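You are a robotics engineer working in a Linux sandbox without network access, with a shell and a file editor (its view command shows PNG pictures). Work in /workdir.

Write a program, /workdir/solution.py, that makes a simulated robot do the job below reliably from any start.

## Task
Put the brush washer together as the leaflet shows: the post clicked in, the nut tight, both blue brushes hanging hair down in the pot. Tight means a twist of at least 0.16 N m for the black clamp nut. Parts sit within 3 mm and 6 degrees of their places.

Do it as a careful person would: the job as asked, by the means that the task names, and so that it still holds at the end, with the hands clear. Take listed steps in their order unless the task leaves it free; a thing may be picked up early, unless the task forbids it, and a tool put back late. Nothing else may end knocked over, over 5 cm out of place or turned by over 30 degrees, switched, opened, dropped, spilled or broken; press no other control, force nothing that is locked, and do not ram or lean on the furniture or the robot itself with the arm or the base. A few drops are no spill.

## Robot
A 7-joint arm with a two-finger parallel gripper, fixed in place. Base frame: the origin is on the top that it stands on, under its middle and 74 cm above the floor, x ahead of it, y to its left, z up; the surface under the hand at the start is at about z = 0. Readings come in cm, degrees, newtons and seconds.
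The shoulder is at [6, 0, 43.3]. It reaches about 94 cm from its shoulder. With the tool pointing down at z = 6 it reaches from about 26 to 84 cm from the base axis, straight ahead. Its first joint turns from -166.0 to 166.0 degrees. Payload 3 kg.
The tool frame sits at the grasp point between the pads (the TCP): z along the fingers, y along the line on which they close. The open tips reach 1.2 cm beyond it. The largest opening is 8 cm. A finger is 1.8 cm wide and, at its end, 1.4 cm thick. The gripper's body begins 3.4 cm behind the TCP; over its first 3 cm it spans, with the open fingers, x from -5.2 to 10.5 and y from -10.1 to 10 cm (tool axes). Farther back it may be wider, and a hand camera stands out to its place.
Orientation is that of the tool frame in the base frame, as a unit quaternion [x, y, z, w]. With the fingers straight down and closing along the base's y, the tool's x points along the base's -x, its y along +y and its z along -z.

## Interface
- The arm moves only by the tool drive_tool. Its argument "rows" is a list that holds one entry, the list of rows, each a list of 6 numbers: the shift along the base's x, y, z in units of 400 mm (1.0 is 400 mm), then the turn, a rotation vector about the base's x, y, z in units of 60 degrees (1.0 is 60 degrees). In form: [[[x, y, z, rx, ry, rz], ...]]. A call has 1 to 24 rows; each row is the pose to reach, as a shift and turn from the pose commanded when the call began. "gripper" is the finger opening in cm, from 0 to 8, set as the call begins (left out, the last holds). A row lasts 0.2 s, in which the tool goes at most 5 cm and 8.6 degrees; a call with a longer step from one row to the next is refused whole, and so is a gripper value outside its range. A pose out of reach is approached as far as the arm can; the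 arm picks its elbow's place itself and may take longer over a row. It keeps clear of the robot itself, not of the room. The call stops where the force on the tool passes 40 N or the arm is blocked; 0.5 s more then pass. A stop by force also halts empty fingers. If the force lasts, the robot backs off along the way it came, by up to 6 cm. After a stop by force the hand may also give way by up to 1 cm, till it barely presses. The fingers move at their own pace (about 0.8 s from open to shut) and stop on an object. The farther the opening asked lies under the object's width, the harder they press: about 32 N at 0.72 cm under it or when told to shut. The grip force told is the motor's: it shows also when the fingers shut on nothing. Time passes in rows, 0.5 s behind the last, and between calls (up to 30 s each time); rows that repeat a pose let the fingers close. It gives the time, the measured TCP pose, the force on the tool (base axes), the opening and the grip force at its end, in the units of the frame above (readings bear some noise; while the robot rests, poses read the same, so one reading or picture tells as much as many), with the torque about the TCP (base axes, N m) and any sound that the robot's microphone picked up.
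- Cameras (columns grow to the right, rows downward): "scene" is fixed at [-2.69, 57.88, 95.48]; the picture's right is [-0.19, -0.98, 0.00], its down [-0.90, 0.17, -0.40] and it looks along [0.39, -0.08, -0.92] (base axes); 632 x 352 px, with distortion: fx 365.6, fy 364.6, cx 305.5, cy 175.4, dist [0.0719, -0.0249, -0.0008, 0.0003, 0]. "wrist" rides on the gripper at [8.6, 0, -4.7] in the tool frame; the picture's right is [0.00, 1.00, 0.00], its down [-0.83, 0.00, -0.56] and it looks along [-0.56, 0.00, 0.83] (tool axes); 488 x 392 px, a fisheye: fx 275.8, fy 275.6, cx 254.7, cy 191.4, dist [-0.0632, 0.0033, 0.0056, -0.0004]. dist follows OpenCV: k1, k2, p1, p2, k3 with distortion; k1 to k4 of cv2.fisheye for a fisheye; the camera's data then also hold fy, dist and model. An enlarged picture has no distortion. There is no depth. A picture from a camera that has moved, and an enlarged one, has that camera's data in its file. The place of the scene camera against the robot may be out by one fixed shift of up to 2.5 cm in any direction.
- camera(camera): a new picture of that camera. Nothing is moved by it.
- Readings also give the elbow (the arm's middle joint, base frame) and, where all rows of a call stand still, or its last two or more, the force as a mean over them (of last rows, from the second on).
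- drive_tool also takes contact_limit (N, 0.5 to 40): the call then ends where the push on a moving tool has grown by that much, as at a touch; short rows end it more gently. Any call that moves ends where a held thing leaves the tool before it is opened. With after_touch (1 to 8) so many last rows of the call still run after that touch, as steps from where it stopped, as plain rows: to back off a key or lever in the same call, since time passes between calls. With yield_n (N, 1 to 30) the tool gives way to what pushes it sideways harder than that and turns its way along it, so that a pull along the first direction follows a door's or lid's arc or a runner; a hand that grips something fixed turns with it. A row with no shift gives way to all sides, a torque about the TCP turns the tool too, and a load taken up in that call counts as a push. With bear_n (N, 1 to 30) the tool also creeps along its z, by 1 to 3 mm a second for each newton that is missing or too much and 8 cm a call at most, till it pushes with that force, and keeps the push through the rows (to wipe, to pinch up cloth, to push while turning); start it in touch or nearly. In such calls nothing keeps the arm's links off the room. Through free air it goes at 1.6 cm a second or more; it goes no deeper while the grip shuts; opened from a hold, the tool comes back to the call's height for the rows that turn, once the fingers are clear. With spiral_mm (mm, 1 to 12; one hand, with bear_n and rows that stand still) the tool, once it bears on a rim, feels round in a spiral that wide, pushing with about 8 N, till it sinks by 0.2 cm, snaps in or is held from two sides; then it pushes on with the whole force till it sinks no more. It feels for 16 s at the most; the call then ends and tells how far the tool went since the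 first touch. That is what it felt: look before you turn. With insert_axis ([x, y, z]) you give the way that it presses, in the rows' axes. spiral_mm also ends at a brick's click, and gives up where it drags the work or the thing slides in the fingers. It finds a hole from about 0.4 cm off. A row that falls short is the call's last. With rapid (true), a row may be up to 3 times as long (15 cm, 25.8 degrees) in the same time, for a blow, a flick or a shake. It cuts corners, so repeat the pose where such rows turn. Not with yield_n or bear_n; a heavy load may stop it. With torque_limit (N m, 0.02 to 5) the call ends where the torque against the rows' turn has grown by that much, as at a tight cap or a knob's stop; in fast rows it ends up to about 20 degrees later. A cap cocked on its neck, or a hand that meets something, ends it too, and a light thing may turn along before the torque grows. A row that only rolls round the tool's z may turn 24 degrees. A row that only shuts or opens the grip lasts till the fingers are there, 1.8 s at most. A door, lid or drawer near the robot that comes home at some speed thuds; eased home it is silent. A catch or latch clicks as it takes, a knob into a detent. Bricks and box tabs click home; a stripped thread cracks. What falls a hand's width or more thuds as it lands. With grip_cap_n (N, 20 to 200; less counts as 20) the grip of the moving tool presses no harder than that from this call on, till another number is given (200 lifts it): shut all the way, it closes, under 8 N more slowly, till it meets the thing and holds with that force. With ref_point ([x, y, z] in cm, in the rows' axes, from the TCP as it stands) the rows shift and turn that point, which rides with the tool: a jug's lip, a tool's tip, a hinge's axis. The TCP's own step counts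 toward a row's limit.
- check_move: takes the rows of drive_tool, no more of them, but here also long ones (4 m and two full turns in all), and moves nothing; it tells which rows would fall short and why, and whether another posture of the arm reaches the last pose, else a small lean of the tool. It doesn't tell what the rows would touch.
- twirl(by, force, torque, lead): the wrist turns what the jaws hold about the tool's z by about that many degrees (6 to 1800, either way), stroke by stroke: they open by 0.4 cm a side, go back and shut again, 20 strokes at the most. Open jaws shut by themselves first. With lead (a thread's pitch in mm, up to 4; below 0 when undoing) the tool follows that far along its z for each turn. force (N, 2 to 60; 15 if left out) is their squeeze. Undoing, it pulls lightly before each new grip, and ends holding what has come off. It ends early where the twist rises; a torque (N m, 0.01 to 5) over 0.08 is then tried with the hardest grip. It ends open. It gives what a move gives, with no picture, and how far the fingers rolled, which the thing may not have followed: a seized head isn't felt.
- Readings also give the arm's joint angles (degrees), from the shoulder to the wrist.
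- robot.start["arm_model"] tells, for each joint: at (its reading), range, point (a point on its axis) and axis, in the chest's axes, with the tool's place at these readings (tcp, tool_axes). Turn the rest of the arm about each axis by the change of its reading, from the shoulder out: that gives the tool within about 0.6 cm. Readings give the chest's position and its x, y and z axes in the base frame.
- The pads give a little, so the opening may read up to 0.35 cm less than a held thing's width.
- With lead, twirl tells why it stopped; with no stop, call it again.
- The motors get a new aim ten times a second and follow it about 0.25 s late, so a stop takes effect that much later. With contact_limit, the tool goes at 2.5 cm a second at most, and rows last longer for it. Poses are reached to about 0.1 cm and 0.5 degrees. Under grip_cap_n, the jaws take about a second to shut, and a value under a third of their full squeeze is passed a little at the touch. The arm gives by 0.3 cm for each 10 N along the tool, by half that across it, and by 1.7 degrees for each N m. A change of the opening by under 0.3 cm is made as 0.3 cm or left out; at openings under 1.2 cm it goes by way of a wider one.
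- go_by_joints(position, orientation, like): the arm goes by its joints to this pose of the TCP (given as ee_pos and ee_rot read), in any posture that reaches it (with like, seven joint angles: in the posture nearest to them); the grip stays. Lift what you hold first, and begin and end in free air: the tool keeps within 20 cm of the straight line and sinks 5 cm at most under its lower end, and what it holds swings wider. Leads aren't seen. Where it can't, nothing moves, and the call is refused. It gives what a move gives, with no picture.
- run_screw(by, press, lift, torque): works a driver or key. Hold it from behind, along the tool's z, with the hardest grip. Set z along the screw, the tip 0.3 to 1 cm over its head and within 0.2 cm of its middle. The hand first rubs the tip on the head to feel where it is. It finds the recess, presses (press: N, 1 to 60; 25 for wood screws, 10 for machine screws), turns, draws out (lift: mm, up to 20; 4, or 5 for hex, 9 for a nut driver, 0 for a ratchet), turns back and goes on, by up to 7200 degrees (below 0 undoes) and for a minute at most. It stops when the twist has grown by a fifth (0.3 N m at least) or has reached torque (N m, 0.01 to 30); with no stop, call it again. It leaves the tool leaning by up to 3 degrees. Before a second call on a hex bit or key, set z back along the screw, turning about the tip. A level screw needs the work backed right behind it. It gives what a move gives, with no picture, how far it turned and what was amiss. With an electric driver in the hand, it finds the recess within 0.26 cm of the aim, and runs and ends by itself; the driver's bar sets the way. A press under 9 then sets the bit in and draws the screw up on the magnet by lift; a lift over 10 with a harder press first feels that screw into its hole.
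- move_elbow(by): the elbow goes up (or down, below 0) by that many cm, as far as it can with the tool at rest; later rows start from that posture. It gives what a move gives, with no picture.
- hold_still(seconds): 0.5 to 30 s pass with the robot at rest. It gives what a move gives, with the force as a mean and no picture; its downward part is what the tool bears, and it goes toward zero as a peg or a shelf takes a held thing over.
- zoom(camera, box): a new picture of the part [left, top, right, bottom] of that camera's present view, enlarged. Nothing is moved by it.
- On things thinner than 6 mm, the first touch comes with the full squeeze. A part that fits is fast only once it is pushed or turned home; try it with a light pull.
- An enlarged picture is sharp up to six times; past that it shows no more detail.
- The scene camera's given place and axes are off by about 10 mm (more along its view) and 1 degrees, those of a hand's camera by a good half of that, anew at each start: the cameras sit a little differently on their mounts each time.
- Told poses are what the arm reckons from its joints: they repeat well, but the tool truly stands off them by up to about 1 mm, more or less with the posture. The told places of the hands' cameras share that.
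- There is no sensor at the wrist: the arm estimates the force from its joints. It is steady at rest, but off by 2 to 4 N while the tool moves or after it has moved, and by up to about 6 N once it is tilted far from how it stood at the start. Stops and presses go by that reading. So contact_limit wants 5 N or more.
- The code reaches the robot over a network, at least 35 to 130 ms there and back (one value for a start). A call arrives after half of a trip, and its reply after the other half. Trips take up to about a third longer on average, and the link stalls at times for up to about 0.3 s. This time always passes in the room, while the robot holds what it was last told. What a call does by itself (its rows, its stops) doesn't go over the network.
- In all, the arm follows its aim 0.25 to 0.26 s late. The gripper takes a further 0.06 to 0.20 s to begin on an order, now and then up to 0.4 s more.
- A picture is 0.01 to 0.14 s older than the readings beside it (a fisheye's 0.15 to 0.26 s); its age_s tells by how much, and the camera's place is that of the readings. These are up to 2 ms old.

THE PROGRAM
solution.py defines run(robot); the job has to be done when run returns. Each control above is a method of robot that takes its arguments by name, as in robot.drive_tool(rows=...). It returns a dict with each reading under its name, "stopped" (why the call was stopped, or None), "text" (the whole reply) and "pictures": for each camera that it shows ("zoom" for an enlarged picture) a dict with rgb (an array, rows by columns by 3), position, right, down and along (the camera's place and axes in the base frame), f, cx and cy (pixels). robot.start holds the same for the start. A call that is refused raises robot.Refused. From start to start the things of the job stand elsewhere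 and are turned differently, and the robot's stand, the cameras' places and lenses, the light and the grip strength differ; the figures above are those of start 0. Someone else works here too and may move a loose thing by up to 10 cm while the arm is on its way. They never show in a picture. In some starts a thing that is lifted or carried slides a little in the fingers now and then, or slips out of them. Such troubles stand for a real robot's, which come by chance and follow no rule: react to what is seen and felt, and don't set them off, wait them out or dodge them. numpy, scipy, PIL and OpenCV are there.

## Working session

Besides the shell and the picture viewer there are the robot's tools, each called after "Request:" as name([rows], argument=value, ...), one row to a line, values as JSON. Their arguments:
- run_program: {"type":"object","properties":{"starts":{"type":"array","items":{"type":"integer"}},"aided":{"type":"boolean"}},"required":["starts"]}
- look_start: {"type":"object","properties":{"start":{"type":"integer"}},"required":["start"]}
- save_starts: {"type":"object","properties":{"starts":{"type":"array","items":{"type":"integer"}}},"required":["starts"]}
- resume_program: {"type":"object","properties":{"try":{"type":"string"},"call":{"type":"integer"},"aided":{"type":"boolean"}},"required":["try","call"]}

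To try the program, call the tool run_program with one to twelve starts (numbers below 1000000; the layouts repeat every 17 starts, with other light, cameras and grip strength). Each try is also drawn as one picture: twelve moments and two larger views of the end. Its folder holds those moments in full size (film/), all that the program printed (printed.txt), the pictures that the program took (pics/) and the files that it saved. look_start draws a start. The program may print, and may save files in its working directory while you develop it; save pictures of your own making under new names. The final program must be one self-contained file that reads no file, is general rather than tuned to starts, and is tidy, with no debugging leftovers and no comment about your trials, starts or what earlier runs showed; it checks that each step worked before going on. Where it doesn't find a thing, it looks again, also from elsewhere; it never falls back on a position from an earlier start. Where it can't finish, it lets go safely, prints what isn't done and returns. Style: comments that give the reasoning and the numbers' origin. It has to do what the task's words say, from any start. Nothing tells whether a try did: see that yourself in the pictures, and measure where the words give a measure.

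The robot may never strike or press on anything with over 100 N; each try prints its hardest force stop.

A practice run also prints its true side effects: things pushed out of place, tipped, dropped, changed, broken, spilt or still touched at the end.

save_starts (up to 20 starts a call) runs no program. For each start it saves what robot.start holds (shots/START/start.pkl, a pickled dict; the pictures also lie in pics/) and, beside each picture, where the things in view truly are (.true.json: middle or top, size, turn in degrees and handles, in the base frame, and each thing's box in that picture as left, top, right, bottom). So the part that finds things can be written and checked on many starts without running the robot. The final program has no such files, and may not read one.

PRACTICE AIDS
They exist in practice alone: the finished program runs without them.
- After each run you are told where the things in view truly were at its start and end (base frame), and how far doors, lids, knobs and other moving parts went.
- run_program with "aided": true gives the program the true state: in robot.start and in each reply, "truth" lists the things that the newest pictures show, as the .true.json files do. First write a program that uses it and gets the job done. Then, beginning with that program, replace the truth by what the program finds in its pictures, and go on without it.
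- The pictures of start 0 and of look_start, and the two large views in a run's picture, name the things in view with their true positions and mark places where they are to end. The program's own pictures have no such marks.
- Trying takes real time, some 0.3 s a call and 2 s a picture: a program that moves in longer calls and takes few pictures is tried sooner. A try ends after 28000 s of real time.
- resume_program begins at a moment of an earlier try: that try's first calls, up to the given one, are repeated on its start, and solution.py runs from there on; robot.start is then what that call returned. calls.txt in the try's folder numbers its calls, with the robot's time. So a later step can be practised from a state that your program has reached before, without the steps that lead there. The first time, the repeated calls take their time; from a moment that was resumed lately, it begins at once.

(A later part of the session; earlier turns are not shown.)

```bash
cd /workdir; cat src/40_see.py src/45_find.py
```

```text
# ---------------------------------------------------------------- pictures

def nudge(x):
    """The small change of pose given as a shift and a rotation vector."""
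    return shift(*x[:3]) @ turn(*x[3:6])


def hand_solids(width):
    """What the hand hides from its own camera, in the tool frame: pads, their holders and the body."""
    fingers = [box(half_x, (outer - inner) / 2, back, front, y=side * (width + inner + outer) / 2)
               for side in (-1, 1)
               for half_x, inner, outer, back, front in ((1.0, -0.05, 1.5, -1.3, 1.3), (1.1, 0.5, 3.0, -3.4, -0.6))]
    return fingers + [box(1.5, 10.2, -12, -3.55)]


def colours_of(rgb):
    """Maps, 0 to 1, of how well each pixel has the colours of the parts.  The bare table counts as white."""
    rgb = cv2.GaussianBlur(rgb.astype(np.float32), (0, 0), 0.7)
    least = rgb.min(2)
    low, high = np.percentile(least, (70, 95))
    red, green, blue = np.moveaxis(rgb / np.maximum(rgb[(least >= low) & (least <= high)].mean(0), 1), 2, 0)
    light = (red + green + blue) / 3 + 0.02
    warm, yellow = (red - green) / light, (green - blue) / light

    def ramp(values, none, full):
        return np.clip((values - none) / (full - none), 0, 1)

    # The limits lie between what the parts, and the floor and furniture, showed under many lights.
    return {"green": ramp(warm, -0.02, -0.15) * ramp(yellow, -0.25, -0.1), "red": ramp(warm, 0.35, 0.7),
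            "blue": ramp(yellow, -0.1, -0.35), "wood": ramp(yellow, 0.1, 0.17) * ramp(warm, 0.6, 0.35) * (warm > 0),
            "black": ramp(light, 0.6, 0.35) * ramp(np.hypot(warm, yellow), 0.4, 0.2),
            "brown": ramp(warm, 0.08, 0.25), "grey": ramp(np.hypot(warm, yellow), 0.25, 0.12)}


class View:
    """A picture of the hand camera, with the tool's pose and what the hand hid at that time."""

    def __init__(self, picture, tool, mount, width):
        self.picture, self.tool, self.mount, self.width = picture, tool, mount, width
        self.size = np.array(picture["rgb"].shape[1::-1])
        self.hand = hand_solids(width)

    @cached_property
    def image(self):
        # The square root evens out the grain between dark and bright.
        return cv2.GaussianBlur(np.sqrt(self.picture["rgb"].astype(np.float32) / 255), (0, 0), 0.7)

    @cached_property
    def colours(self):
        return colours_of(self.picture["rgb"])

    @property
    def camera(self):
        return self.tool @ self.mount

    def project(self, points):
        """Pixels of points in the camera's frame."""
        lens = self.picture
        if "dist" not in lens:
            return lens["f"] * points[..., :2] / np.maximum(points[..., 2:], 0.1) + (lens["cx"], lens["cy"])
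        side = np.hypot(points[..., 0], points[..., 1]) + 1e-9
        angle = np.arctan2(side, points[..., 2])
        bent = angle * np.polyval([*lens["dist"][::-1], 1], angle ** 2) / side
        # The fisheye counts from the corner of its first pixel, the arrays from that pixel's middle.
        return points[..., :2] * bent[..., None] * (lens["f"], lens["fy"]) + (lens["cx"] - 0.5, lens["cy"] - 0.5)

    def pixels(self, points):
        return self.project(carry(inverse(self.camera), points))

    def covers(self, pixels):
        """Whether pixels lie in the picture, and off the fisheye's dark corners."""
        inside = ((pixels > 3) & (pixels < self.size - 4)).all(-1)
        if "dist" in self.picture:
            inside &= np.linalg.norm(pixels - (self.picture["cx"], self.picture["cy"]), axis=-1) < FISHEYE_RIM
        return inside

    def shows(self, points, things):
        """Whether points are in the picture and not behind the hand or one of the things."""
        seen = self.covers(self.pixels(points))
        screens = [(self.tool, self.hand)] + [(pose, bodies(name)) for name, pose in things.items()]
        for pose, solids in screens:
            back = inverse(pose)
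            local, eye = carry(back, points), carry(back, self.camera[:3, 3])
            for solid in solids:
                seen &= ~solid.hides(local, eye)
        return seen

    def open_to(self, things):
        """The map of a fisheye's pixels that neither the hand nor one of the things covers."""
        lens = self.picture
        columns, rows = (np.linspace(1, side - 2, side // 3) for side in self.size)
        bent = (np.stack(np.meshgrid(columns, rows), -1).reshape(-1, 2) - (lens["cx"], lens["cy"])) / lens["f"]
        angle = wanted = np.linalg.norm(bent, axis=1, keepdims=True)
        for _ in range(6):
            angle = wanted / np.polyval([*lens["dist"][::-1], 1], angle ** 2)
        far = carry(self.camera, 300 * np.c_[np.sin(angle) * unit(bent), np.cos(angle)])
        mask = self.shows(far, things).reshape(len(rows), len(columns)).astype(np.uint8)
        return cv2.erode(cv2.resize(mask, tuple(self.size), interpolation=cv2.INTER_NEAREST), np.ones((5, 5)))

    def edge_map(self, blur):
        """For each pixel the edge near it, as a vector of twice its angle, about 1 long if it is clear."""
        down, right = (slope - cv2.GaussianBlur(slope, (0, 0), 4) for slope in np.gradient(self.image, axis=(0, 1)))
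        xx, xy, yy = (right * right).sum(2), (right * down).sum(2), (down * down).sum(2)
        doubled = np.stack([xx - yy, 2 * xy], -1) / (xx + yy + FAINT ** 2)[..., None]
        return cv2.GaussianBlur(doubled, (0, 0), blur) * np.hypot(1, 0.6 * blur)

    def outline(self, name, pose, things, spacing=None):
        """The edges of a thing that should show: points and directions, in its own frame."""
        eye = carry(inverse(pose), self.camera[:3, 3])
        spacing = spacing or 5 * np.linalg.norm(eye) / self.picture["f"]      # five pixels
        points, ways = (np.concatenate(each) for each in
                        zip(*(solid.edges(eye, spacing) for solid in SOLIDS[kind(name)])))
        seen = self.shows(carry(pose, points), {**things, name: pose})
        return points[seen], ways[seen]

    def across(self, points, ways):
        """Pixels of edge points given in the camera's frame, and the directions square to the edges."""
        pixels = self.project(points)
        return pixels, unit(self.project(points + 0.02 * ways) - pixels)[..., ::-1] * (-1, 1)

    def seek(self, pixels, normals, reach):
        """Offsets along the normals to the best edge within reach pixels, and that edge's contrast."""
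        steps = np.linspace(-1, 1, 25) * (reach + 1)
        stride = steps[1] - steps[0]
        spots = (pixels[:, None, None] + normals[:, None, None] * steps[:, None, None]
                 + normals[:, None, None, ::-1] * (-1, 1) * np.arange(-2, 3)[:, None]).astype(np.float32)
        spots = spots.reshape(len(pixels), -1, 2)
        profile = cv2.remap(self.image, spots, None, cv2.INTER_LINEAR, borderMode=cv2.BORDER_REPLICATE)
        profile = profile.reshape(len(pixels), len(steps), 5, 3).mean(2)
        slope = np.linalg.norm(np.gradient(profile, axis=1), axis=2) / min(stride, 1)
        before, here, after = slope[:, :-2], slope[:, 1:-1], slope[:, 2:]
        # Of several edges a near one is preferred, unless it is much fainter.
        merit = ((here >= before) & (here > after)) * here * np.exp(-2 * (steps[1:-1] / reach) ** 2)
        best = np.arange(len(pixels)), merit.argmax(1)
        fine = 0.5 * (before - after)[best] / np.minimum((before - 2 * here + after)[best], -1e-9)
        return steps[1:-1][best[1]] + stride * fine.clip(-1, 1), here[best] * (merit[best] > 0)


FISHEYE_RIM = 255                        # pixels from the middle
CROWD = 25                               # edge points of one direction that count in full
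FAINT = 0.012                            # an edge's least slope per pixel, about twice the grain's


def fit(views, place, spread, reach, things):
    """Finds the unknowns that lay the edges of things on those in the pictures.

    place(x, view) gives the things' poses by name, and the camera's pose.  The unknowns are expected
    within spread of zero, the edges within reach cm of where they then lie.  Also gives the share of
    the edges that were found."""
    spread = np.array(spread, float)
    x = np.zeros(len(spread))
    outlines = [{name: view.outline(name, pose, {**things, **poses}) for name, pose in poses.items()}
                for view in views for poses in [place(x, view)[0]]]
    used = [(view, outline) for view, outline in zip(views, outlines) if sum(len(p) for p, _ in outline.values()) > 5]
    if not used:
        return x, 0.0

    def seen(x, view, outline):
        poses, camera = place(x * spread, view)
        frames = {name: inverse(camera) @ pose for name, pose in poses.items()}
        return (np.concatenate([carry(frames[name], points) for name, (points, _) in outline.items()]),
                np.concatenate([ways @ frames[name][:3, :3].T for name, (_, ways) in outline.items()]))

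    for scale in reach * 0.62 ** np.arange(8):
        normal, pull, found, total = np.eye(len(x)), -x, 0, 0
        for view, outline in used:
            points, ways = seen(x, view, outline)
            pixels, normals = view.across(points, ways)
            per_cm = view.picture["f"] / np.median(np.linalg.norm(points, axis=1))
            span = max(scale * per_cm, 2.0)
            offsets, contrast = view.seek(pixels, normals, span)
            slopes = np.stack([((view.project(seen(x + 0.01 * step, view, outline)[0]) - pixels) * normals).sum(1)
                               for step in np.eye(len(x))], 1) / 0.01
            # Edges that run alike tell much the same, so those of a rare direction are worth more.
            worth = np.minimum(CROWD / ((normals @ normals.T) ** 32).sum(1), 1)
            # Neighbouring points err alike, so each counts as good to a pixel or to 0.2 mm only.
            error = max(1.0, 0.02 * per_cm, span / 3)
            weights = worth * np.clip(contrast / FAINT - 0.7, 0, 2) / 2 / (1 + (2 * offsets / error) ** 2) / error ** 2
            normal += slopes.T @ (slopes * weights[:, None])
            pull += slopes.T @ (offsets * weights)
            found += worth @ ((contrast > FAINT) & (np.abs(offsets) < max(1.0, 0.03 * per_cm)))
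            total += worth.sum()
        x = x + np.linalg.solve(normal, pull)
    # A handful of points proves little, however well they fit.
    return x * spread, found / (total + 10)


# ---------------------------------------------------------------- finding things

class Looks:
    """What a thing shows to an eye, in its own frame: edges, and spots of known colour."""

    def __init__(self, parts, eye, seen=None):
        """parts gives the poses of the thing's parts by name; seen tells which points nothing else hides."""
        def shown(points):
            hidden = [solid.hides(carry(inverse(pose), points), carry(inverse(pose), eye))
                      for name, pose in parts.items() for solid in bodies(name)]
            return ~np.any(hidden + [np.zeros(len(points), bool) if seen is None else ~seen(points)], 0)

        points, ways, self.spots = [], [], []
        for name, pose in parts.items():
            for solid in SOLIDS[kind(name)]:
                edge, way = solid.edges(carry(inverse(pose), eye), 0.4)
                keep = shown(carry(pose, edge))
                points.append(carry(pose, edge[keep]))
                ways.append(way[keep] @ pose[:3, :3].T)
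                if solid.colour and keep.any():
                    inward = edge[keep] + 0.4 * (edge[keep].mean(0) - edge[keep])
                    self.spots += [(solid.colour, spot) for spot in carry(pose, evenly(inward, 8))]
        self.points, self.ways = evenly(np.concatenate(points), 120), evenly(np.concatenate(ways), 120)


def pick_out(image, pixels):
    """The image's values at the pixels, and zero outside it."""
    flat = pixels.reshape(-1, 2).astype(np.float32)
    values = [cv2.remap(image, chunk[None], None, cv2.INTER_NEAREST)[0]
              for chunk in np.array_split(flat, len(flat) // 30000 + 1)]
    return np.concatenate(values).reshape(*pixels.shape[:-1], *image.shape[2:])


def likeness(looks, poses, views, masks, grain, most=120):
    """For each pose, 0 to 1, how well the pictures show the thing there, give or take grain cm."""
    points, ways = evenly(looks.points, most), evenly(looks.ways, most)
    spots = [looks.spots[i] for i in evenly(np.arange(len(looks.spots)), most // 2)]
    edge, edge_seen, paint, paint_seen = np.zeros((4, len(poses)))
    for view, mask in zip(views, masks):
        frames = (inverse(view.camera) @ poses).astype(np.float32)
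        turns, origins = frames[:, :3, :3].swapaxes(1, 2), frames[:, None, :3, 3]
        pixels, normals = view.across(points.astype(np.float32) @ turns + origins, ways.astype(np.float32) @ turns)
        blur = 0.4 * grain * view.picture["f"] / np.median(np.linalg.norm(origins, axis=2))
        doubled, seen = pick_out(view.edge_map(max(blur, 0.8)), pixels), pick_out(mask, pixels)
        x, y = np.moveaxis(normals, -1, 0)
        edge += (seen * (doubled[..., 0] * (x * x - y * y) + doubled[..., 1] * 2 * x * y).clip(-0.3, 1)).mean(1)
        edge_seen += seen.mean(1)
        for colour, spot in spots:
            pixel = view.project(spot @ turns + origins[:, 0])
            seen = pick_out(mask, pixel) / len(spots)
            paint += seen * pick_out(view.colours[colour], pixel)
            paint_seen += seen
    # What only a part of one picture bears out counts for less than what several agree on.
    return edge.clip(0) / (edge_seen + 0.3) * (paint / (paint_seen + 0.1) if spots else 1)


def polish(looks, poses, views, masks, grain, spread, axes=np.eye(3)):
    """The likeliest pose, and its likeness, in an ever finer random search round the given ones.

    spread tells how far to search along and about each of the axes."""
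    random = np.random.default_rng(0)
    for scale in (1, 0.4, 0.16):
        poses = np.resize(poses[:100], (1500, 4, 4))
        moves = random.normal(size=(1500, 6)) * spread * scale
        moves[:100] = 0
        poses[:, :3, 3] += moves[:, :3] @ axes.T
        poses[:, :3, :3] = Rotation.from_rotvec(moves[:, 3:] @ axes.T, degrees=True).as_matrix() @ poses[:, :3, :3]
        scores = likeness(looks, poses, views, masks, grain * np.sqrt(scale))
        poses = poses[np.argsort(-scores)]
    return poses[0], scores.max()


def search(parts, resting, views, world, screens, middle, reach, grain=0.5, spins=True):
    """The likeliest pose, and its likeness, of a thing on the table within reach of a middle.

    resting is its pose on a table at height 0, but for where it stands and how it is turned."""
    looks = Looks(parts, carry(inverse(resting), 60 * UP))
    masks = [view.open_to(screens) for view in views]
    # Only where the pictures show the colour of its first spot can that spot be.
    colour, anchor = looks.spots[0]
    anchor = carry(resting, anchor)
    steps = np.arange(-reach, reach + grain, grain)
    places = np.stack(np.meshgrid(middle[0] + steps, middle[1] + steps, anchor[2] + world.table), -1).reshape(-1, 3)
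    seen, painted = np.zeros((2, len(places)))
    for view, mask in zip(views, masks):
        pixels = view.pixels(places)
        seen += pick_out(mask, pixels)
        painted += pick_out(mask * view.colours[colour], pixels)
    places = places[painted > 0.3 * np.maximum(seen, 1)]
    places = places[world.distance(places, {"table", "unknown"} | (set(world) - set(screens))) > 0.4]
    if not len(places):
        return None, 0.0
    radius = np.linalg.norm((carry(resting, looks.points) - anchor)[:, :2], axis=1).mean()
    yaws = np.linspace(0, 360, int(2 * np.pi * radius / grain) if spins else 1, endpoint=False)
    turned = np.array([turn(z=yaw) @ shift(*-anchor) @ resting for yaw in yaws])
    places = evenly(places, 200000 // len(yaws))
    poses = np.repeat(turned, len(places), 0)
    poses[:, :3, 3] += np.tile(places, (len(yaws), 1))
    poses = poses[np.argsort(-likeness(looks, poses, views, masks, grain, 16))[:2500]]
    poses = poses[np.argsort(-likeness(looks, poses, views, masks, grain))]
    return polish(looks, poses, views, masks, grain, np.array([0.6, 0.6, 0, 0, 0, 35 * spins / radius]) * grain)


def calibrate(views, foot, world):
    """The camera's true place on the hand, and the foot's pose, from pictures of the foot from many sides."""
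    corners = np.c_[SOLIDS["foot"][0].corners, np.full(4, FOOT_TOP)]
    # The foot lies flat, on a table at height zero as far as the arm can tell; the camera is off by about 0.5 cm and 0.7 degrees.
    spread = np.array([2, 2, 0.04, 0.03, 0.03, 4, 0.5, 0.5, 0.5, 0.7, 0.7, 0.7])
    sightings = []
    for view in views:
        pose, score = search({"foot": np.eye(4)}, np.eye(4), [view], world, {}, foot[:2, 3], 12)
        if score > 0.25 and pose[:3, 0] @ foot[:3, 0] > 0.95:
            x, _ = fit([view], lambda x, v: ({"foot": pose @ nudge(x)}, v.camera), [1, 1, 1, 1, 1, 2], 0.6, {})
            sightings.append((view, view.pixels(carry(pose @ nudge(x), corners))))

    def misses(x):
        pose, slip = foot @ nudge(x * spread), nudge((x * spread)[6:])
        return np.concatenate([x] + [(view.project(carry(inverse(view.camera @ slip) @ pose, corners)) - pixels).ravel()
                                     for view, pixels in sightings])

    # The foot tells how the camera is turned.  The finger pads, so much nearer, tell where it sits.
    of_pads = [copy.copy(view) for view in views]
    for view in of_pads:
        view.hand = []

    def place(x, view):
        pads = {f"pad {side}": view.tool @ np.diag([1, side, 1, 1]) @ shift(y=view.width / 2) for side in (1, -1)}
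        return pads if view in of_pads else {"foot": foot @ nudge(x)}, view.camera @ slip @ nudge(x[6:])

    x = least_squares(misses, np.zeros(12), loss="soft_l1").x * spread
    foot, slip = foot @ nudge(x), nudge(x[6:])
    for reach in (0.4, 0.2):
        x, share = fit(views + of_pads, place, spread, reach, {})
        foot, slip = foot @ nudge(x), slip @ nudge(x[6:])
    return views[0].mount @ slip, foot, share
```

```bash
cd /workdir; cat src/50_eye.py src/60_survey.py; cat dev_log.py dev_run_job.py dev_v.py mk.sh sub.py
```

```text
# ---------------------------------------------------------------- the hand camera

def camera_pose(picture):
    pose = shift(*picture["position"])
    pose[:3, :3] = Rotation.from_matrix(np.c_[picture["right"], picture["down"], picture["along"]]).as_matrix()
    return pose


class Eye:
    """Takes pictures with the hand camera and measures things in them."""

    def __init__(self, robot, arm):
        self.robot, self.arm = robot, arm
        self.told = inverse(arm.pose) @ camera_pose(robot.start["pictures"]["wrist"])
        self.mount = self.told.copy()    # shared by all views, so that calibrating it corrects them all

    def look(self):
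        # A picture is older than the readings, so the arm has to stand for a moment.
        self.arm.note(self.robot.hold_still(seconds=0.5))
        picture = self.robot.camera(camera="wrist")["pictures"]["wrist"]
        # The camera's axes are told with more digits than the tool's.
        tool = camera_pose(picture) @ inverse(self.told)
        tool[:3, 3] = self.arm.pose[:3, 3]
        return View(picture, tool, self.mount, self.arm.width)

    def closer(self, view, parts, pose, things):
        """The view and, if the parts are small in it, an enlargement of them."""
        poses = {name: pose @ at for name, at in parts.items()}
        pixels = np.concatenate([view.pixels(carry(at, view.outline(name, at, {**things, **poses})[0]))
                                 for name, at in poses.items()])
        if len(pixels) < 10:
            return [view]
        # Past six times an enlargement shows no more detail.
        half = max(np.ptp(pixels, axis=0).max() / 2 + 10, view.size[0] / 12)
        if half > 0.42 * view.size[1]:
            return [view]
        middle = np.clip((pixels.min(0) + pixels.max(0)) / 2, half, view.size - half)
        corners = np.r_[middle - half, middle + half].astype(int).tolist()
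        picture = self.robot.zoom(camera="wrist", box=corners)["pictures"]["zoom"]
        return [view, View(picture, view.tool, self.mount, self.arm.width)]

    def would_see(self, tool, parts, things):
        """How many cm of the parts' edges a picture from that tool pose would show."""
        view = View(self.robot.start["pictures"]["wrist"], tool, self.mount, self.arm.width)
        things = {**things, **parts, **self.arm.holding(tool)}
        return sum(len(view.outline(name, pose, things, 0.5)[0]) / 2 for name, pose in parts.items())

    def facing(self, point, yaw, lean, distance, off=15.0):
        """The tool pose from which the point is that far away, off degrees from the fingers' direction."""
        sight = distance * np.array([-np.sin(np.radians(off)), 0, np.cos(np.radians(off))])
        return shift(*point) @ fingers_down(yaw, lean) @ shift(*-(self.mount[:3, 3] + sight))


def nudges(x=(0,), z=(0,), about_y=(0,), about_z=(0,)):
    return np.array([n for n in itertools.product(x, (0,), z, (0,), about_y, about_z) if any(n)], float)


def likelier(kept, rival):
    """Of two measurements the one that begins from the known pose, unless the other is clearly better."""
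    return rival if rival[1] > kept[1] + 0.08 else kept


def measure(views, parts, pose, spread, things, frame=None, reach=0.3, rivals=()):
    """The pose that fits the pictures best, and the share of its edges that they show.

    The spread is along and about the axes of the frame; if none is given, x points level away from
    the last camera and z up.  An edge easily locks on to its neighbour, so a poor fit is begun anew
    from each of the rival nudges."""
    if frame is None:
        x, y, _ = (pose - views[-1].camera)[:3, 3]
        frame = shift(*pose[:3, 3]) @ turn(z=np.degrees(np.arctan2(y, x)))

    def fitted(start):
        def moved(x):
            return frame @ nudge(start + x) @ inverse(frame) @ pose

        x, share = fit(views, lambda x, view: ({name: moved(x) @ at for name, at in parts.items()}, view.camera),
                       spread, reach, things)
        return moved(x), share

    kept = fitted(np.zeros(6))
    if kept[1] > 0.8 or not len(rivals):
        return kept
    return likelier(kept, max(map(fitted, rivals), key=lambda rival: rival[1]))


NEARER_OR_FARTHER = nudges(x=(-0.6, -0.4, -0.2, 0.2, 0.4, 0.6))

# ---------------------------------------------------------------- the survey

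ITSELF = np.eye(4)
ROUND = ("pot", "sieve", "nut")
# How the parts are laid out at first, and the least likeness at which each counts as found.
LAID_OUT = {"hanger": (ITSELF, 0.35), "block": (ITSELF, 0.33), "brush": (shift(z=BRUSH_ON_REST) @ turn(x=90), 0.15),
            "pot": (ITSELF, 0.35), "nut": (ITSELF, 0.3), "sieve": (ITSELF, 0.2)}


class Survey:
    """Finds the things on the table from high up, and keeps the world up to date."""

    def __init__(self, arm, eye, world):
        self.arm, self.eye, self.world = arm, eye, world
        self.shoulder = arm.planner.shoulder
        self.mounted = {"foot": ITSELF}  # the assembled parts' poses in the foot's frame
        self.ground = []                 # points that are known to lie on the table

    def azimuth(self, pose):
        x, y, _ = pose[:3, 3] - self.shoulder
        return np.degrees(np.arctan2(y, x))

    def overlook(self, azimuth):
        """A list of one view from high up and near the robot, or of none if the arm can't get there."""
        station = shift(*self.shoulder[:2], 50) @ turn(z=azimuth) @ shift(34) @ fingers_down(180, 15)
        return [] if self.arm.go([[station]]) is None else [self.eye.look()]

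    def set_foot(self, foot):
        self.world.update({name: foot @ at for name, at in self.mounted.items()})

    def begin(self):
        """Finds the foot, the leaflet and the wall, calibrates the camera, and then finds the parts."""
        arm, world = self.arm, self.world
        world["unknown"] = ITSELF
        if not arm.line(raised(arm.aim, max(45 - arm.aim[2, 3], 0))):
            raise Setback("the hand was stopped on its way up")
        views, ahead = [], self.azimuth(arm.pose)
        for offset in (0, 45, -45, 90, -90, 135, -135):
            views += self.overlook(ahead + offset)
            if self.find_foot(views, (0, 0), 100):
                break
        else:
            raise Setback("the foot was not found")
        ahead = self.azimuth(world["foot"])
        for offset in (30, -30, 0):
            views += self.overlook(ahead + offset)
        self.find_foot(views, (0, 0), 100)
        for offset in (60, -60, 90, -90):
            if self.find_leaflet(views):
                break
            views += self.overlook(ahead + offset)

        top = carry(world["foot"], FOOT_TOP * UP)
        for yaw, lean, distance in ((180, 0, 23), (270, -15, 24), (90, 0, 27), (0, 15, 25), (180, -20, 26)):
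            stations = [[self.eye.facing(top, ahead + yaw + more, lean, distance + back, max(15, lean + 10))]
                        for more in (0, -20, 20, -40) for back in (0, 5)]
            if arm.go(stations) is not None:
                views.append(self.eye.look())
        mount, foot, share = calibrate(views, world["foot"], world)
        say("calibrate", round(share, 2))
        if share < 0.6:
            raise Setback("the camera could not be calibrated on the foot")
        self.eye.mount[:], world.table = mount, foot[2, 3]
        self.set_foot(foot)
        self.find_leaflet(views)
        self.find_parts(views)
        self.ground = [np.r_[pose[:2, 3], world.table] for pose in world.but("robot", "leaflet").values()]

    def again(self, name, seat):
        """Looks the table over anew, and for the named part the washer too, round its seat."""
        ahead = self.azimuth(self.world["foot"])
        views = [view for offset in (30, -30, 0) for view in self.overlook(ahead + offset)]
        if not self.find_foot(views, self.world["foot"][:2, 3], 25):
            raise Setback("the foot was not found again")
        self.find_parts(views)

    def on_washer(self, pose):
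        return bool(SOLIDS["foot"][0].beside(carry(inverse(self.world["foot"]), pose[:3, 3])) < 0)

    def find_foot(self, views, middle, reach, load=()):
        screens = {name: self.world[name] for name in ("robot", "leaflet") if name in self.world} | dict(load)
        foot, score = search(self.mounted, ITSELF, views, self.world, screens, middle, reach, 1.0)
        if score > 0.3:
            self.set_foot(foot)
        return score > 0.3

    def find_leaflet(self, views):
        page, score = search({"page": ITSELF}, PAGE_SLOPE, views, self.world, {}, (0, 0), 130, 1.0)
        if score < 0.2:
            return False
        self.world["leaflet"] = page @ LEAFLET_OF_PAGE
        # The wall stands a hand's width behind the leaflet and meets the table in a dark line.
        stand = page @ inverse(PAGE_SLOPE)
        masks = [view.open_to(self.world.but()) for view in views]
        wall, score = polish(Looks({"skirting": ITSELF}, 60 * UP), [stand @ shift(y=31)], views, masks, 1.5,
                             np.array([0, 6, 0, 0, 0, 8]), stand[:3, :3])
        self.world["wall"] = wall if score > 0.25 else stand @ shift(y=24)
        return True

    def find_parts(self, views):
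        """Finds the parts that are not yet mounted; for missing ones it looks from further sides."""
        world = self.world
        loose = [name for name in ("hanger", "block", "brush 1", "brush 2", "pot", "nut", "sieve")
                 if name not in self.mounted]
        in_block = "post" not in self.mounted
        ahead = self.azimuth(world["foot"])
        for offsets in ((15, -15), (50, -50), ()):
            for name in loose + ["post"] * in_block:
                world.pop(name, None)
            # Each thing found hides its pixels from the searches that follow, so the plainest come first.
            for name in loose:
                resting, least = LAID_OUT[kind(name)]
                pose, score = search({name: ITSELF}, resting, views, world, world.but(), world["foot"][:2, 3], 60,
                                     spins=name not in ROUND)
                if score > least:
                    world[name] = pose
                    if name == "block" and in_block:
                        world["post"] = raised(pose, BLOCK_TOP)
            if all(name in world for name in loose):
                break
            for offset in offsets:
                views = views + self.overlook(ahead + offset)
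        if "rest" not in world and "brush 1" in world and "brush 2" in world:
            middle = (world["brush 1"] + world["brush 2"])[:3] @ (0, 0, 0.3, 0.5)
            world["rest"] = shift(*middle[:2], world.table) @ turn(z=heading(world["brush 1"]))
        world.pop("unknown", None)


# ---------------------------------------------------------------- development log
import pickle, time, traceback, sys
LOG = []; TRUTH = []; STATE = []
def ps(P): return np.r_[P[:3,3],np.degrees(rotation_vectors(P[:3,:3]))].round(2).tolist()
class Tap:
    def __init__(s, r): s.r=r; s.start=r.start; s.Refused=r.Refused; s.n=0; s.job=None
    def __getattr__(s, k):
        f=getattr(s.r,k)
        def g(**kw):
            o=f(**kw); s.n+=1
            if 'truth' in o: TRUTH.append((s.n,o['truth']))
            LOG.append(('call',s.n,k,{a:b for a,b in kw.items() if a!='rows'},{a:b for a,b in o.items() if a not in('pictures','truth')}))
            if s.job: STATE.append((s.n,dict(s.job.world),dict(s.job.arm.held)))
            return o
        return g
VIEWS=[]
_vi=View.__init__
def _v(self,picture,tool,mount,width):
    _vi(self,picture,tool,mount,width)
    if sys._getframe(1).f_code.co_name=="would_see": return
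    self.id=len(VIEWS); VIEWS.append(({**picture,'rgb':cv2.imencode('.png',picture['rgb'])[1]},tool,width,None)); LOG.append(('view',self.id))
View.__init__=_v
_me=measure
def measure(views,parts,pose,spread,things,frame=None,reach=0.3):
    o=_me(views,parts,pose,spread,things,frame,reach); LOG.append(('measure',[v.id for v in views],dict(parts),pose,np.array(spread),dict(things),frame,reach,o)); return o
_se=search
def search(parts,resting,views,world,screens,middle,reach,grain=0.5,spins=True):
    o=_se(parts,resting,views,world,screens,middle,reach,grain,spins); LOG.append(('search',[v.id for v in views],dict(parts),resting,dict(screens),middle,reach,grain,spins,o)); return o
def say(*a): LOG.append(('say',' '.join(str(x) for x in a)))
def dump(eye,world): pickle.dump(dict(log=LOG,views=VIEWS,truth=TRUTH,state=STATE,mount=eye.mount,told=eye.told,world=dict(world),table=world.table),open('log.pkl','wb'))
def run(robot):
    robot=Tap(robot); job=Job(robot); robot.job=job
    try: job.assemble()
    except Exception as e: say(traceback.format_exc()); print(repr(e))
    dump(job.eye,job.world); print(len(job.mounted)-1,'mounted')
import pickle,glob,sys
for f in sorted(glob.glob('/workdir/src/*.py')): exec(compile(open(f).read(),f,'exec'))
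from show import sheet
np.set_printoptions(precision=3,suppress=True,linewidth=200)
RM=Rotation.from_matrix(np.c_[[0,1,0],[-.8273,0,-.5617],[-.5617,0,.8273]]).as_matrix()
M0=shift(8.58,0,-4.75); M0[:3,:3]=RM
def views_of(L,mount):
    out=[]; last=None
    for n,p,r in L:
        if p['rgb'].shape[1]!=488: out.append(None); continue
        if 'dist' in p or last is None or np.abs(last[:3,3]-r['ee_pos']).max()>0.02:
            last=shift(*r['ee_pos']); last[:3,:3]=Rotation.from_matrix(np.c_[p['right'],p['down'],p['along']]).as_matrix()@RM.T
        out.append(View(p,last,mount,r['width']))
    return out
def draw(v,poses,things={},k=1.5,hand=False,im=None,col=(255,0,255)):
    if im is None: im=cv2.resize(v.picture['rgb'],None,fx=k,fy=k,interpolation=cv2.INTER_CUBIC)
    P=[carry(pose,v.outline(n,pose,{**things,**poses})[0]) for n,pose in poses.items()]
    if hand: P+=[carry(v.tool,s.edges(UP,.15)[0]) for s in v.hand]
    if P:
      for u in v.pixels(np.concatenate(P)):
        if np.abs(u).max()<5000: cv2.circle(im,tuple(int(round(a)) for a in ((u+.5)*k-.5)*8),7,col,-1,cv2.LINE_AA,3)
    return im
def load(r): return pickle.load(open(glob.glob(f'/workdir/runs/{r}*')[0]+'/log.pkl','rb'))
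def ps(P): return np.r_[P[:3,3],np.degrees(rotation_vectors(P[:3,:3]))].round(3)
class Lazy:
    def __init__(s,R): s.R=R; s.c={}
    def __len__(s): return len(s.R.views)
    def __getitem__(s,i):
        if i not in s.c:
            p,t,w,h=s.R.views[i]
            if p['rgb'].ndim<3: p={**p,'rgb':cv2.imdecode(p['rgb'],1)}
            s.c[i]=View(p,t,s.R.mount,w)
        return s.c[i]
class Run:
    def __init__(s,r):
        d=load(r); s.__dict__.update(d); s.V=Lazy(s)
        s.w=World(); s.w.update(s.world); s.w.table=s.table
cd /workdir; cat src/*.py dev_log.py ${1:-dev_run_job.py} > solution.py; python -m pyflakes solution.py 2>/dev/null | head; python -c "import ast;ast.parse(open('/workdir/solution.py').read())"
def sub(f,a,b):
    s=open('/workdir/src/'+f).read(); assert s.count(a)==1,(f,a,s.count(a)); open('/workdir/src/'+f,'w').write(s.replace(a,b))
```

```bash
cd /workdir; cat src/70_job.py
```

```text
# ---------------------------------------------------------------- handling the parts

class Handling(NamedTuple):
    """How a kind of part is gripped and set in."""
    spot: tuple                          # where the TCP goes, in the part's frame
    spins: tuple                         # turns of the hand about the part's axis that grip it alike
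    leans: tuple                         # and its leans about the closing line
    opening: float                       # of the fingers, before and after the grip
    width: float                         # as the fingers read it when it is held
    entry: float                         # how far above its seat it first meets the other parts
    slack: float                         # how far above its seat it may come to a stop once it is in
    swing: float                         # how far it is apt to swing in the fingers between two looks
    sides: tuple = (0.0,)                # how far beside the spot the fingers close


ANY_SPIN = tuple(range(0, 360, 30))
HANDLING = {
    # The pot is wider than the fingers open, so it is taken by its wall.
    "pot": Handling((0, 0, 4.2), ANY_SPIN, (0, 15, -15, 30, -30), 3.0, 0.4, 0.8, 0.4, 2, (3.98, -3.98)),
    "sieve": Handling((0, 0, 6.1), ANY_SPIN, (0, 15, -15, 30, -30, 42, -42), 3.0, 1.3, 5.8, 0.5, 2),
    "post": Handling((0, 0, 9.25), (0, 90, 180, 270), (0, 15, -15, 30, -30), 4.0, 1.6, 1.4, 0.6, 2),
    # The hanger's sides are parallel at its wide end only, far from its centre of weight.
    "hanger": Handling((7.95, 0, 1.0), (0, 180), (0, 10, -10, 20, -20, 30, -30), 8.0, 6.35, 2.0, 0.4, 8),
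    # The nut slides over the stud's end till its thread bears, 0.6 above its seat.
    "nut": Handling((0, 0, 1.55), ANY_SPIN, (0, 15, -15, 30, -30), 5.0, 2.7, 1.0, 0.85, 1),
    # A brush is taken across its collar; the hand then lies nearly level when the brush hangs.
    "brush": Handling((0, 0, 1.6), tuple(range(0, 360, 15)), (75, 82, 90, 105, -65, -75, -90, -105),
                      3.0, 1.25, 8.5, 0.8, 4),
}
ORDER = ("pot", "sieve", "post", "hanger", "nut", "brush 1", "brush 2")
WASHER = ("foot", "pot", "sieve", "post", "hanger")      # what the fingers come close to at a seat
STANDOFF = 9.0                           # the hand looks at a part from this far back
HOVER = 3.0                              # a carried part clears what it is to enter by this much
TOUCH = 7.0                              # a touch, clear of the 4 N that the force errs by in motion
TWIST = 0.3                              # N m: the 0.16 asked for, and the 0.12 that the reading errs by
IN_SIGHT = 20.0                          # so many cm of the washer's edges tell its place to about 1 mm
ATTEMPTS = 9
# Till the nut clamps it, the hanger droops as far as the play of its square hole lets it.
DROOP = shift(0.8) @ turn(y=6) @ shift(-0.8)


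class Job:
    def __init__(self, robot):
        self.robot, self.world = robot, World()
        self.planner = Planner(robot.start, self.world)
        self.arm = Arm(robot, self.planner)
        self.eye = Eye(robot, self.arm)
        self.survey = Survey(self.arm, self.eye, self.world)
        self.mounted = self.survey.mounted
        self.origin = None               # where the held part was taken from
        self.bias = ITSELF               # what the pictures err by on the held part, in the tool frame

    # ---- planning

    def seats(self, name):
        """The poses in the foot's frame in which the part would be mounted."""
        if name == "hanger":
            return [SEAT[name]]
        seat = SEAT.get(name)
        if kind(name) == "brush":
            holes = [SEAT["hanger"] @ shift(x, y, HANGER_TOP) for x, y in HOLES]
            holes = [at for at in holes if all(gap(at, other) > 2 for other in self.mounted.values())]
            # The hole farther from the robot is filled first, while no other brush stands in the way.
            seat = max(holes, key=lambda at: gap(self.world["foot"] @ at, shift(*self.planner.shoulder)))
        return [seat @ turn(z=spin) for spin in HANDLING[kind(name)].spins]

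    def spare_places(self, name):
        """Poses for the part on a free spot of the table, between the places where things first stood."""
        ground = self.survey.ground
        spots = np.array([a + (b - a) * part for a in ground for b in ground for part in (0.25, 0.5)])
        room = self.world.distance(spots, ("table", name))
        # The arm is most at ease about 50 cm from its shoulder.
        ease = np.minimum(room, 14) - 0.3 * np.abs(np.linalg.norm((spots - self.planner.shoulder)[:, :2], axis=1) - 50)
        return [shift(*spots[ease.argmax()]) @ turn(z=yaw) @ RESTING[kind(name)] @ turn(z=spin)
                for yaw in ANY_SPIN for spin in (HANDLING["brush"].spins if kind(name) == "brush" else (0,))]

    def grips(self, name):
        """The tool poses that would grip the part where it is, from above and clear of what it lies on."""
        how, pose = HANDLING[kind(name)], self.world[name]
        tips = [(x, y, FINGER_REACH) for x in (-FINGER_HALF, FINGER_HALF) for y in (-how.width / 2, how.width / 2)]
        tools = [pose @ shift(*how.spot) @ turn(z=spin) @ shift(y=side) @ fingers_down(0, lean)
                 for spin in how.spins for side in how.sides for lean in how.leans]
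        floor = self.world.table + 0.15 + REST_FLOOR * (kind(name) == "brush" and pose[2, 3] > self.world.table + 1.2)
        return [raised(tool, max(floor - carry(tool, tips)[:, 2].min(), 0))
                for tool in tools if tool[2, 2] < -0.6 and abs(tool[2, 1]) < 0.3]

    def ways_in(self, name, hold, places, joints):
        """The hand's moves for those of the places it can serve: above one, down to it, and back from it.

        Gives the cost, index and first posture of the best."""
        how = HANDLING[kind(name)]
        ways = [[raised(goal, how.entry + HOVER), goal, backed(goal, STANDOFF)] for goal in places @ inverse(hold)]
        costs, postures = self.planner.rate(ways, joints, how.opening, (*WASHER, "block", "rest"), load_of({name: hold}))
        return costs.min(), costs.argmin(), postures[costs.argmin()]

    def plan(self, name, places):
        """The grip and the posture that best serve both to take the part and to set it in one of the places."""
        how, world = HANDLING[kind(name)], self.world
        tools, beside = self.grips(name), (name, "block", "rest") + WASHER * self.survey.on_washer(world[name])
        if not tools:
            return None
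        costs, postures = self.planner.rate([[backed(tool, STANDOFF), tool, raised(tool, how.entry + HOVER)]
                                             for tool in tools], self.arm.joints, how.opening, beside)
        costs += [8 * (1 + tool[2, 2]) + 5 * abs(tool[2, 1]) for tool in tools]      # upright is best
        pose, options = world.pop(name), []
        for i in np.argsort(costs)[:np.isfinite(costs).sum()]:
            cost = self.ways_in(name, inverse(tools[i]) @ pose, places, postures[i])[0]
            if np.isfinite(cost):
                options.append((costs[i] + cost, i))
            if len(options) == 10:
                break
        world[name] = pose
        say("plan", name, [round(float(c), 1) for c, _ in sorted(options)[:1]], [ps(inverse(pose) @ tools[i]) for _, i in sorted(options)[:1]])
        return (tools[min(options)[1]], postures[min(options)[1]]) if options else None

    # ---- watching

    def sight(self, name, view):
        """Measures a part where it stands, in the view from the standoff; gives the pictures used."""
        world, expected = self.world, self.world[name]
        # The bright steel of the post hardly shows against the table; the block that it stands in does.
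        in_block = name == "post" and "block" in world and gap(expected, world["block"]) < BLOCK_TOP + 0.5
        parts = {"block": shift(z=-BLOCK_TOP), name: ITSELF} if in_block else {name: ITSELF}
        resting = turn(z=-heading(expected)) @ shift(*-expected[:2, 3], -world.table) @ expected
        others = world.but(*parts)
        pose, score = search(parts, resting, [view], world, others, expected[:2, 3], 14, spins=name not in ROUND)
        if score < 0.15:
            raise Setback(f"the {name} is not where it was")
        if name == "post" or name in ROUND:
            step = 90 if name == "post" else 0.1
            pose = pose @ turn(z=step * round((heading(expected) - heading(pose)) / step))
        views = self.eye.closer(view, parts, pose, others)
        pose, share = measure(views, parts, pose, (0.3, 0.3, 0.03, 0.1, 0.1, 2), others)
        world.update({part: pose @ at for part, at in parts.items()})
        say("sight", name, round(score, 2), round(share, 2), ps(inverse(expected) @ pose))
        if gap(pose, expected) > 2 or pose[:3, 0] @ expected[:3, 0] < 0.98:
            raise Setback(f"the {name} has moved")
        return parts, views

    def hold_in(self, view):
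        """The held part as it should show, in the tool frame, and the sharpest picture of it."""
        parts = {name: self.bias @ hold for name, hold in self.arm.held.items()}
        return parts, self.eye.closer(view, parts, view.tool, self.world.but())[-1:]

    def learn_bias(self, view):
        """Before the gripped part is lifted, whatever else the picture shows of it is the picture's error."""
        self.bias = ITSELF
        parts, views = self.hold_in(view)
        pose, share = measure(views, parts, view.tool, (0.1, 0.1, 0.1, 0.5, 0.7, 0.7), self.world.but(), view.tool, 0.2)
        self.bias = inverse(view.tool) @ pose
        say("bias", round(share, 2), ps(self.bias))

    def check_hold(self, view):
        """Corrects the held part's pose if it has moved in the fingers by more than the pictures err."""
        (name, hold), = self.arm.held.items()
        (parts, views), tool, swing = self.hold_in(view), view.tool, HANDLING[kind(name)].swing
        # The fingers let it slide downwards and swing about their closing line.  Only a brush is
        # turned over in the air, so that it may have slid another way before.
        frame = tool @ turn(y=np.degrees(np.arctan2(-tool[2, 0], -tool[2, 2])))
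        sideways = (0, -0.35, 0.35) if kind(name) == "brush" else (0,)
        swings = np.arange(-(swing // 4), swing // 4 + 1) * 4

        def fitted(across, down, angle):
            start = frame @ shift(across, 0, down) @ turn(y=angle) @ inverse(frame) @ tool
            return measure(views, parts, start, (0.02 + 0.4 * max(sideways), 0.03, 0.2, 0.4, swing / 3, 0.4),
                           self.world.but(), frame, 0.2)

        pose, share = kept = fitted(0, 0, 0)
        if share < 0.8:
            rivals = [fitted(across, down, angle) for across in sideways for down in (0, 0.35, 0.7, 1.05) for angle in swings]
            pose, share = likelier(kept, max(rivals, key=lambda rival: rival[1]))
        seen = inverse(self.bias) @ inverse(tool) @ pose @ parts[name]
        say("hold", name, round(kept[1], 2), round(share, 2), self.arm.width, ps(seen @ inverse(hold)))
        points = load_of({name: ITSELF})[:, :3]
        if np.linalg.norm(carry(seen, points) - carry(hold, points), axis=1).max() > 0.15:
            say("slip", name, ps(seen @ inverse(hold)))
            self.arm.held[name] = seen

    def landmarks(self):
        """What the washer is measured by: the foot, and the hanger once that is clamped to it."""
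        return {name: self.mounted[name] for name in ("foot", "hanger")[:1 + ("nut" in self.mounted)]}

    def washer_in_sight(self, tool):
        parts = {name: self.world[name] for name in self.landmarks()}
        return self.eye.would_see(tool, parts, self.world.but())

    def track_washer(self, view):
        """Measures the washer anew, if enough of it is in sight."""
        if self.washer_in_sight(view.tool) < IN_SIGHT:
            return
        world, parts, foot = self.world, self.landmarks(), self.world["foot"]
        load = self.arm.holding(view.tool)

        def measured():
            others = {**world.but(*parts), **load}
            return measure(self.eye.closer(view, parts, world["foot"], others), parts, world["foot"],
                           (0.15, 0.15, 1e-3, 1e-3, 1e-3, 0.7), others, reach=0.5)

        pose, share = measured()
        if share < 0.6 and self.survey.find_foot([view], foot[:2, 3], 14, load):
            pose, share = likelier((pose, share), measured())
        say("foot", round(share, 2), ps(inverse(foot) @ pose))
        self.survey.set_foot(pose if share > 0.45 else foot)
        if share <= 0.45 or gap(pose, foot) > 1.5:
            raise Setback("the washer is not where it was")

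    def observe(self):
        view = self.eye.look()
        self.check_hold(view)
        self.track_washer(view)

    def miss(self, name, place):
        """How far the held part is beside the place, and how far above it."""
        x, y, z = (self.arm.pose @ self.arm.held[name] - place)[:3, 3]
        return np.hypot(x, y), z

    # ---- taking

    def take(self, name, tool, posture):
        how, arm, world = HANDLING[kind(name)], self.arm, self.world
        grip = inverse(world[name]) @ tool
        arm.grip(how.opening)
        arm.travel(backed(tool, STANDOFF), posture)
        parts, views = self.sight(name, self.eye.look())
        tool = world[name] @ grip
        if not (arm.line(backed(tool, 5), contact_limit=TOUCH) and arm.line(backed(tool, 0.4), 0.4, contact_limit=TOUCH)):
            raise Setback(f"the hand met something on its way to the {name}")
        # A second look from so much nearer tells depth from place, and shows that the part is still there.
        others = world.but(*parts)
        near = self.eye.closer(self.eye.look(), parts, world[name], others)
        pose, share = measure(views + near, parts, world[name], (0.2, 0.2, 0.05, 0.1, 0.1, 1), others)
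        still = measure(near, parts, pose, (0.03,) * 6, others, reach=0.05)[1]
        say("near", name, round(share, 2), round(still, 2), ps(inverse(world[name]) @ pose))
        if still < 0.25:
            raise Setback(f"the {name} is not between the fingers")
        world[name] = pose
        arm.aim = arm.pose
        if not arm.line(pose @ grip, 0.15, rest=1, contact_limit=TOUCH):
            arm.line(backed(arm.pose, 0.1))
        # Closing, the fingers centre the part between them and square it; the rest stays as it was.
        x, _, z = (inverse(arm.pose) @ pose @ grip)[:3, 3]
        width = arm.grip(0)
        say("width", name, width, arm.force)
        if abs(width - how.width) > 0.25:
            arm.grip(how.opening)
            raise Setback(f"the fingers closed to {width:.1f} cm on the {name}")
        self.origin = world.pop(name)
        arm.held = {name: shift(x, 0, z) @ inverse(grip)}
        self.learn_bias(self.eye.look())

    def lift(self, name):
        if not self.arm.line(raised(self.arm.aim, HANDLING[kind(name)].entry + HOVER), 0.8):
            raise Setback(f"the {name} is caught on something")
        self.check_hold(self.eye.look())

    def fetch(self, name):
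        """Grips the part so that it can be mounted; if no grip serves, it is first moved to a handier place."""
        if name not in self.world:
            raise Setback(f"the {name} was not found")
        plan = self.plan(name, self.world["foot"] @ self.seats(name))
        if plan is None:
            places = self.spare_places(name)
            plan = self.plan(name, places)
            if plan:
                self.take(name, *plan)
                self.lift(name)
                self.set_aside(name, places)
                plan = self.plan(name, self.world["foot"] @ self.seats(name))
        if plan is None:
            raise Setback(f"the {name} can't be gripped where it is")
        self.take(name, *plan)

    # ---- setting down

    def way_to(self, name, places):
        """Which of the places the held part is best brought to, and the hand's pose and posture above it."""
        hold = self.arm.held[name]
        cost, choice, posture = self.ways_in(name, hold, places, self.arm.joints)
        if np.isinf(cost):
            raise Setback(f"the {name} can't be brought to its place as it is held")
        return choice, raised(places[choice] @ inverse(hold), HANDLING[kind(name)].entry + HOVER), posture

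    def vantage(self, above, posture):
        """A pose and posture near the given ones, from which the hand and its load leave the washer in sight."""
        tools = [shift(*carry(turn(z=azimuth), (out, 0, up))) @ above
                 for azimuth in ANY_SPIN for out in (7, 13) for up in (-7, 0, 6)]
        costs, postures = self.planner.rate([[tool] for tool in tools], posture, self.arm.width, load=self.arm.load + (0, 0, 0, 2))
        for i in np.flatnonzero(np.isfinite(costs)):
            seen = self.washer_in_sight(tools[i])
            costs[i] += 0.1 * gap(tools[i], above) - 0.15 * min(seen, 50) if seen > IN_SIGHT + 3 else np.inf
        say("vantage", round(costs.min(), 1), (tools[costs.argmin()] - above)[:3, 3].round(), self.washer_in_sight(tools[costs.argmin()]))
        return (tools[costs.argmin()], postures[costs.argmin()]) if np.isfinite(costs.min()) else (above, posture)

    def lower(self, goal):
        """Lowers the hand till it touches; tells how far above the goal that is."""
        touched = not self.arm.line(raised(goal, -0.2), 0.15, contact_limit=TOUCH)
        say("lower", touched, round(self.arm.pose[2, 3] - goal[2, 3], 2), ps(inverse(goal) @ self.arm.pose), self.arm.force)
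        return self.arm.pose[2, 3] - goal[2, 3]

    def settle(self, name, place):
        """Sets the held part down from above the place, which is a function since the washer may shift."""
        how, arm = HANDLING[kind(name)], self.arm
        # It stops once on the way, since a part that has slid in the fingers comes down sooner.
        for height in (1.2, 0.3):
            arm.line(raised(place() @ inverse(arm.held[name]), how.entry + height), 1.0, rest=1, contact_limit=2 * TOUCH)
            if height > 1:
                self.observe()
                # Steering from where the hand truly stands takes out what the arm falls short by.
                arm.aim = arm.pose
        goal = place() @ inverse(arm.held[name])
        # The hanger swings up in the fingers before a touch is felt, so its square hole has to catch by itself.
        if name == "hanger" and arm.line(raised(goal, 1.1), 0.15, contact_limit=TOUCH):
            arm.wobble(raised(goal, 0.35), 0.17)
            say("wobble", arm.reply["stopped"], arm.force)
        if self.lower(goal) > how.slack and name in ("pot", "post", "nut"):
            arm.note(self.robot.drive_tool(rows=[[[0.0] * 6] * 3], bear_n=8, spiral_mm=4, insert_axis=[0, 0, -1]))
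            arm.aim = arm.pose
            say("spiral", arm.reply["stopped"], ps(inverse(goal) @ arm.pose))
            self.lower(raised(arm.pose, goal[2, 3] - arm.pose[2, 3]))
        self.observe()
        beside, above = self.miss(name, place())
        say("miss", name, round(beside, 2), round(above, 2))
        if beside > 0.8 or above > how.slack:
            raise Setback(f"the {name} stopped {above:.1f} cm above its place and {beside:.1f} cm beside it")

    def insert(self, name):
        """Carries the held part to the washer, sets it in, and gives its seat."""
        arm, world, seats = self.arm, self.world, self.seats(name)
        choice, above, posture = self.way_to(name, world["foot"] @ seats)
        hidden = self.washer_in_sight(above) < IN_SIGHT + 3
        arm.travel(*(self.vantage(above, posture) if hidden else (above, posture)))
        self.observe()
        if hidden:
            arm.travel(above, posture)
            self.check_hold(self.eye.look())
        self.settle(name, lambda: world["foot"] @ seats[choice])
        return seats[choice]

    def set_aside(self, name, places):
        """Puts the held part down in one of the places."""
        choice, above, posture = self.way_to(name, places)
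        self.arm.travel(above, posture)
        self.check_hold(self.eye.look())
        self.settle(name, lambda: places[choice])
        self.world[name] = self.arm.holding(self.arm.pose)[name]
        self.let_go(name)

    def let_go(self, name):
        self.arm.held = {}
        self.arm.grip(HANDLING[kind(name)].opening)
        self.arm.line(backed(self.arm.aim, STANDOFF), 1.5)

    # ---- fastening

    def press_home(self):
        """Presses the post down ever harder, till it clicks."""
        arm = self.arm
        touch, resting = arm.aim, arm.force[2]
        # The arm gives by 0.3 cm for each 10 N, and the click takes 25 N at the most.
        for depth in np.arange(0.3, 2.6, 0.15):
            if "snap" in arm.heard or arm.force[2] - resting > 30 or not arm.line(raised(touch, -depth), 0.1, rest=2):
                break
        say("press", arm.heard.strip(), arm.force, round(depth, 2))
        arm.line(raised(arm.aim, arm.pose[2, 3] - arm.aim[2, 3]), 0.2)
        if "snap" not in arm.heard:
            raise Setback("the post did not click in")

    def tighten(self):
        """Screws down the nut that sits on the stud, with the hand upright."""
        arm, how = self.arm, HANDLING["nut"]
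        upright = shift(*carry(arm.pose @ arm.held.pop("nut"), how.spot)) @ fingers_down(heading(arm.pose))
        if tilt(inverse(upright) @ arm.pose) > 2 or gap(upright, arm.pose) > 0.2:
            arm.grip(how.opening)
            arm.line(upright, 0.5, rest=1)
        seated = carry(self.world["foot"] @ SEAT["nut"], how.spot)[2]
        # It has six turns to go, and one call of the twirl makes at least two.
        for _ in range(6):
            reply = arm.note(self.robot.twirl(by=1800, force=15, torque=TWIST, lead=10 * PITCH))
            arm.aim = arm.pose
            say("twirl", reply["fingers rolled"], reply["stopped"], round(arm.pose[2, 3] - seated, 2), ps(inverse(upright) @ arm.pose))
            if reply["stopped"] and "twist" not in reply["stopped"]:
                raise Setback(f"the nut could not be turned ({reply['stopped']})")
            if reply["stopped"] and arm.pose[2, 3] < seated + 0.55:
                self.mounted["hanger"] = SEAT["hanger"]
                return
            if arm.pose[2, 3] < seated - 0.3:
                break
        raise Setback("the nut did not come tight")

    def confirm(self, name, seat):
        """Checks in the pictures that the part that was let go sits in its seat."""
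        world, view = self.world, self.eye.look()
        seat = seat @ DROOP if name == "hanger" else seat
        self.survey.set_foot(world["foot"])
        world[name] = world["foot"] @ seat
        self.track_washer(view)
        # A nut that is tight has drawn the hanger level.
        for part in (name, "hanger")[:1 + (name == "nut")]:
            parts, others = {part: ITSELF}, world.but(part)
            place = world["foot"] @ (seat if part == name else self.mounted[part])
            pose, share = measure(self.eye.closer(view, parts, place, others), parts, place,
                                  (0.15, 0.15, 0.1, 2, 2, 2), others)
            say("confirm", part, round(share, 2), ps(inverse(place) @ pose))
            if share < 0.4 or gap(pose, place) > 0.4 or tilt(inverse(place) @ pose) > 4:
                raise Setback(f"the {part} does not sit as it should")
        self.mounted[name] = seat
        self.survey.set_foot(world["foot"])

    # ---- the whole

    def mount(self, name):
        if not self.arm.held:
            self.fetch(name)
        seat = self.seats(name)[0]
        beside, above = self.miss(name, self.world["foot"] @ seat)
        # A part that already sits in its seat may be fast there, and is not pulled at.
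        if beside > 0.3 or above > HANDLING[kind(name)].slack:
            self.lift(name)
            seat = self.insert(name)
        if name == "post":
            self.press_home()
        if name == "nut":
            self.tighten()
        self.let_go(name)
        self.confirm(name, seat)

    def recover(self, name, attempt):
        """A part in the hand is tried twice more and then put back.  With the hand empty, all is looked for anew."""
        arm = self.arm
        if arm.held and attempt % 3 == 0:
            self.lift(name)
            self.set_aside(name, [self.origin])
        if not arm.held:
            arm.grip(max(arm.opening, HANDLING[kind(name)].opening))
            arm.line(backed(arm.aim, 6), 1.0, contact_limit=2 * TOUCH)
            self.survey.again(name, self.seats(name)[0])

    def persist(self, step, failure):
        """Runs step(attempt) till it passes without a setback."""
        for attempt in range(ATTEMPTS):
            try:
                return step(attempt)
            except Setback as setback:
                print(f"Setback: {setback}.")
                say("setback", setback)
        raise Setback(failure)

    def assemble(self):
        self.persist(lambda attempt: self.survey.begin(), "the table could not be surveyed")
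        for name in ORDER:
            def step(attempt):
                say("==", name, attempt)
                if attempt:
                    self.recover(name, attempt)
                self.mount(name)
            self.persist(step, f"the {name} could not be mounted")


RESTING = {"brush": shift(z=0.7) @ turn(x=90), "pot": ITSELF, "sieve": ITSELF, "hanger": ITSELF, "nut": ITSELF, "post": shift(z=-POST_BOTTOM)}
```

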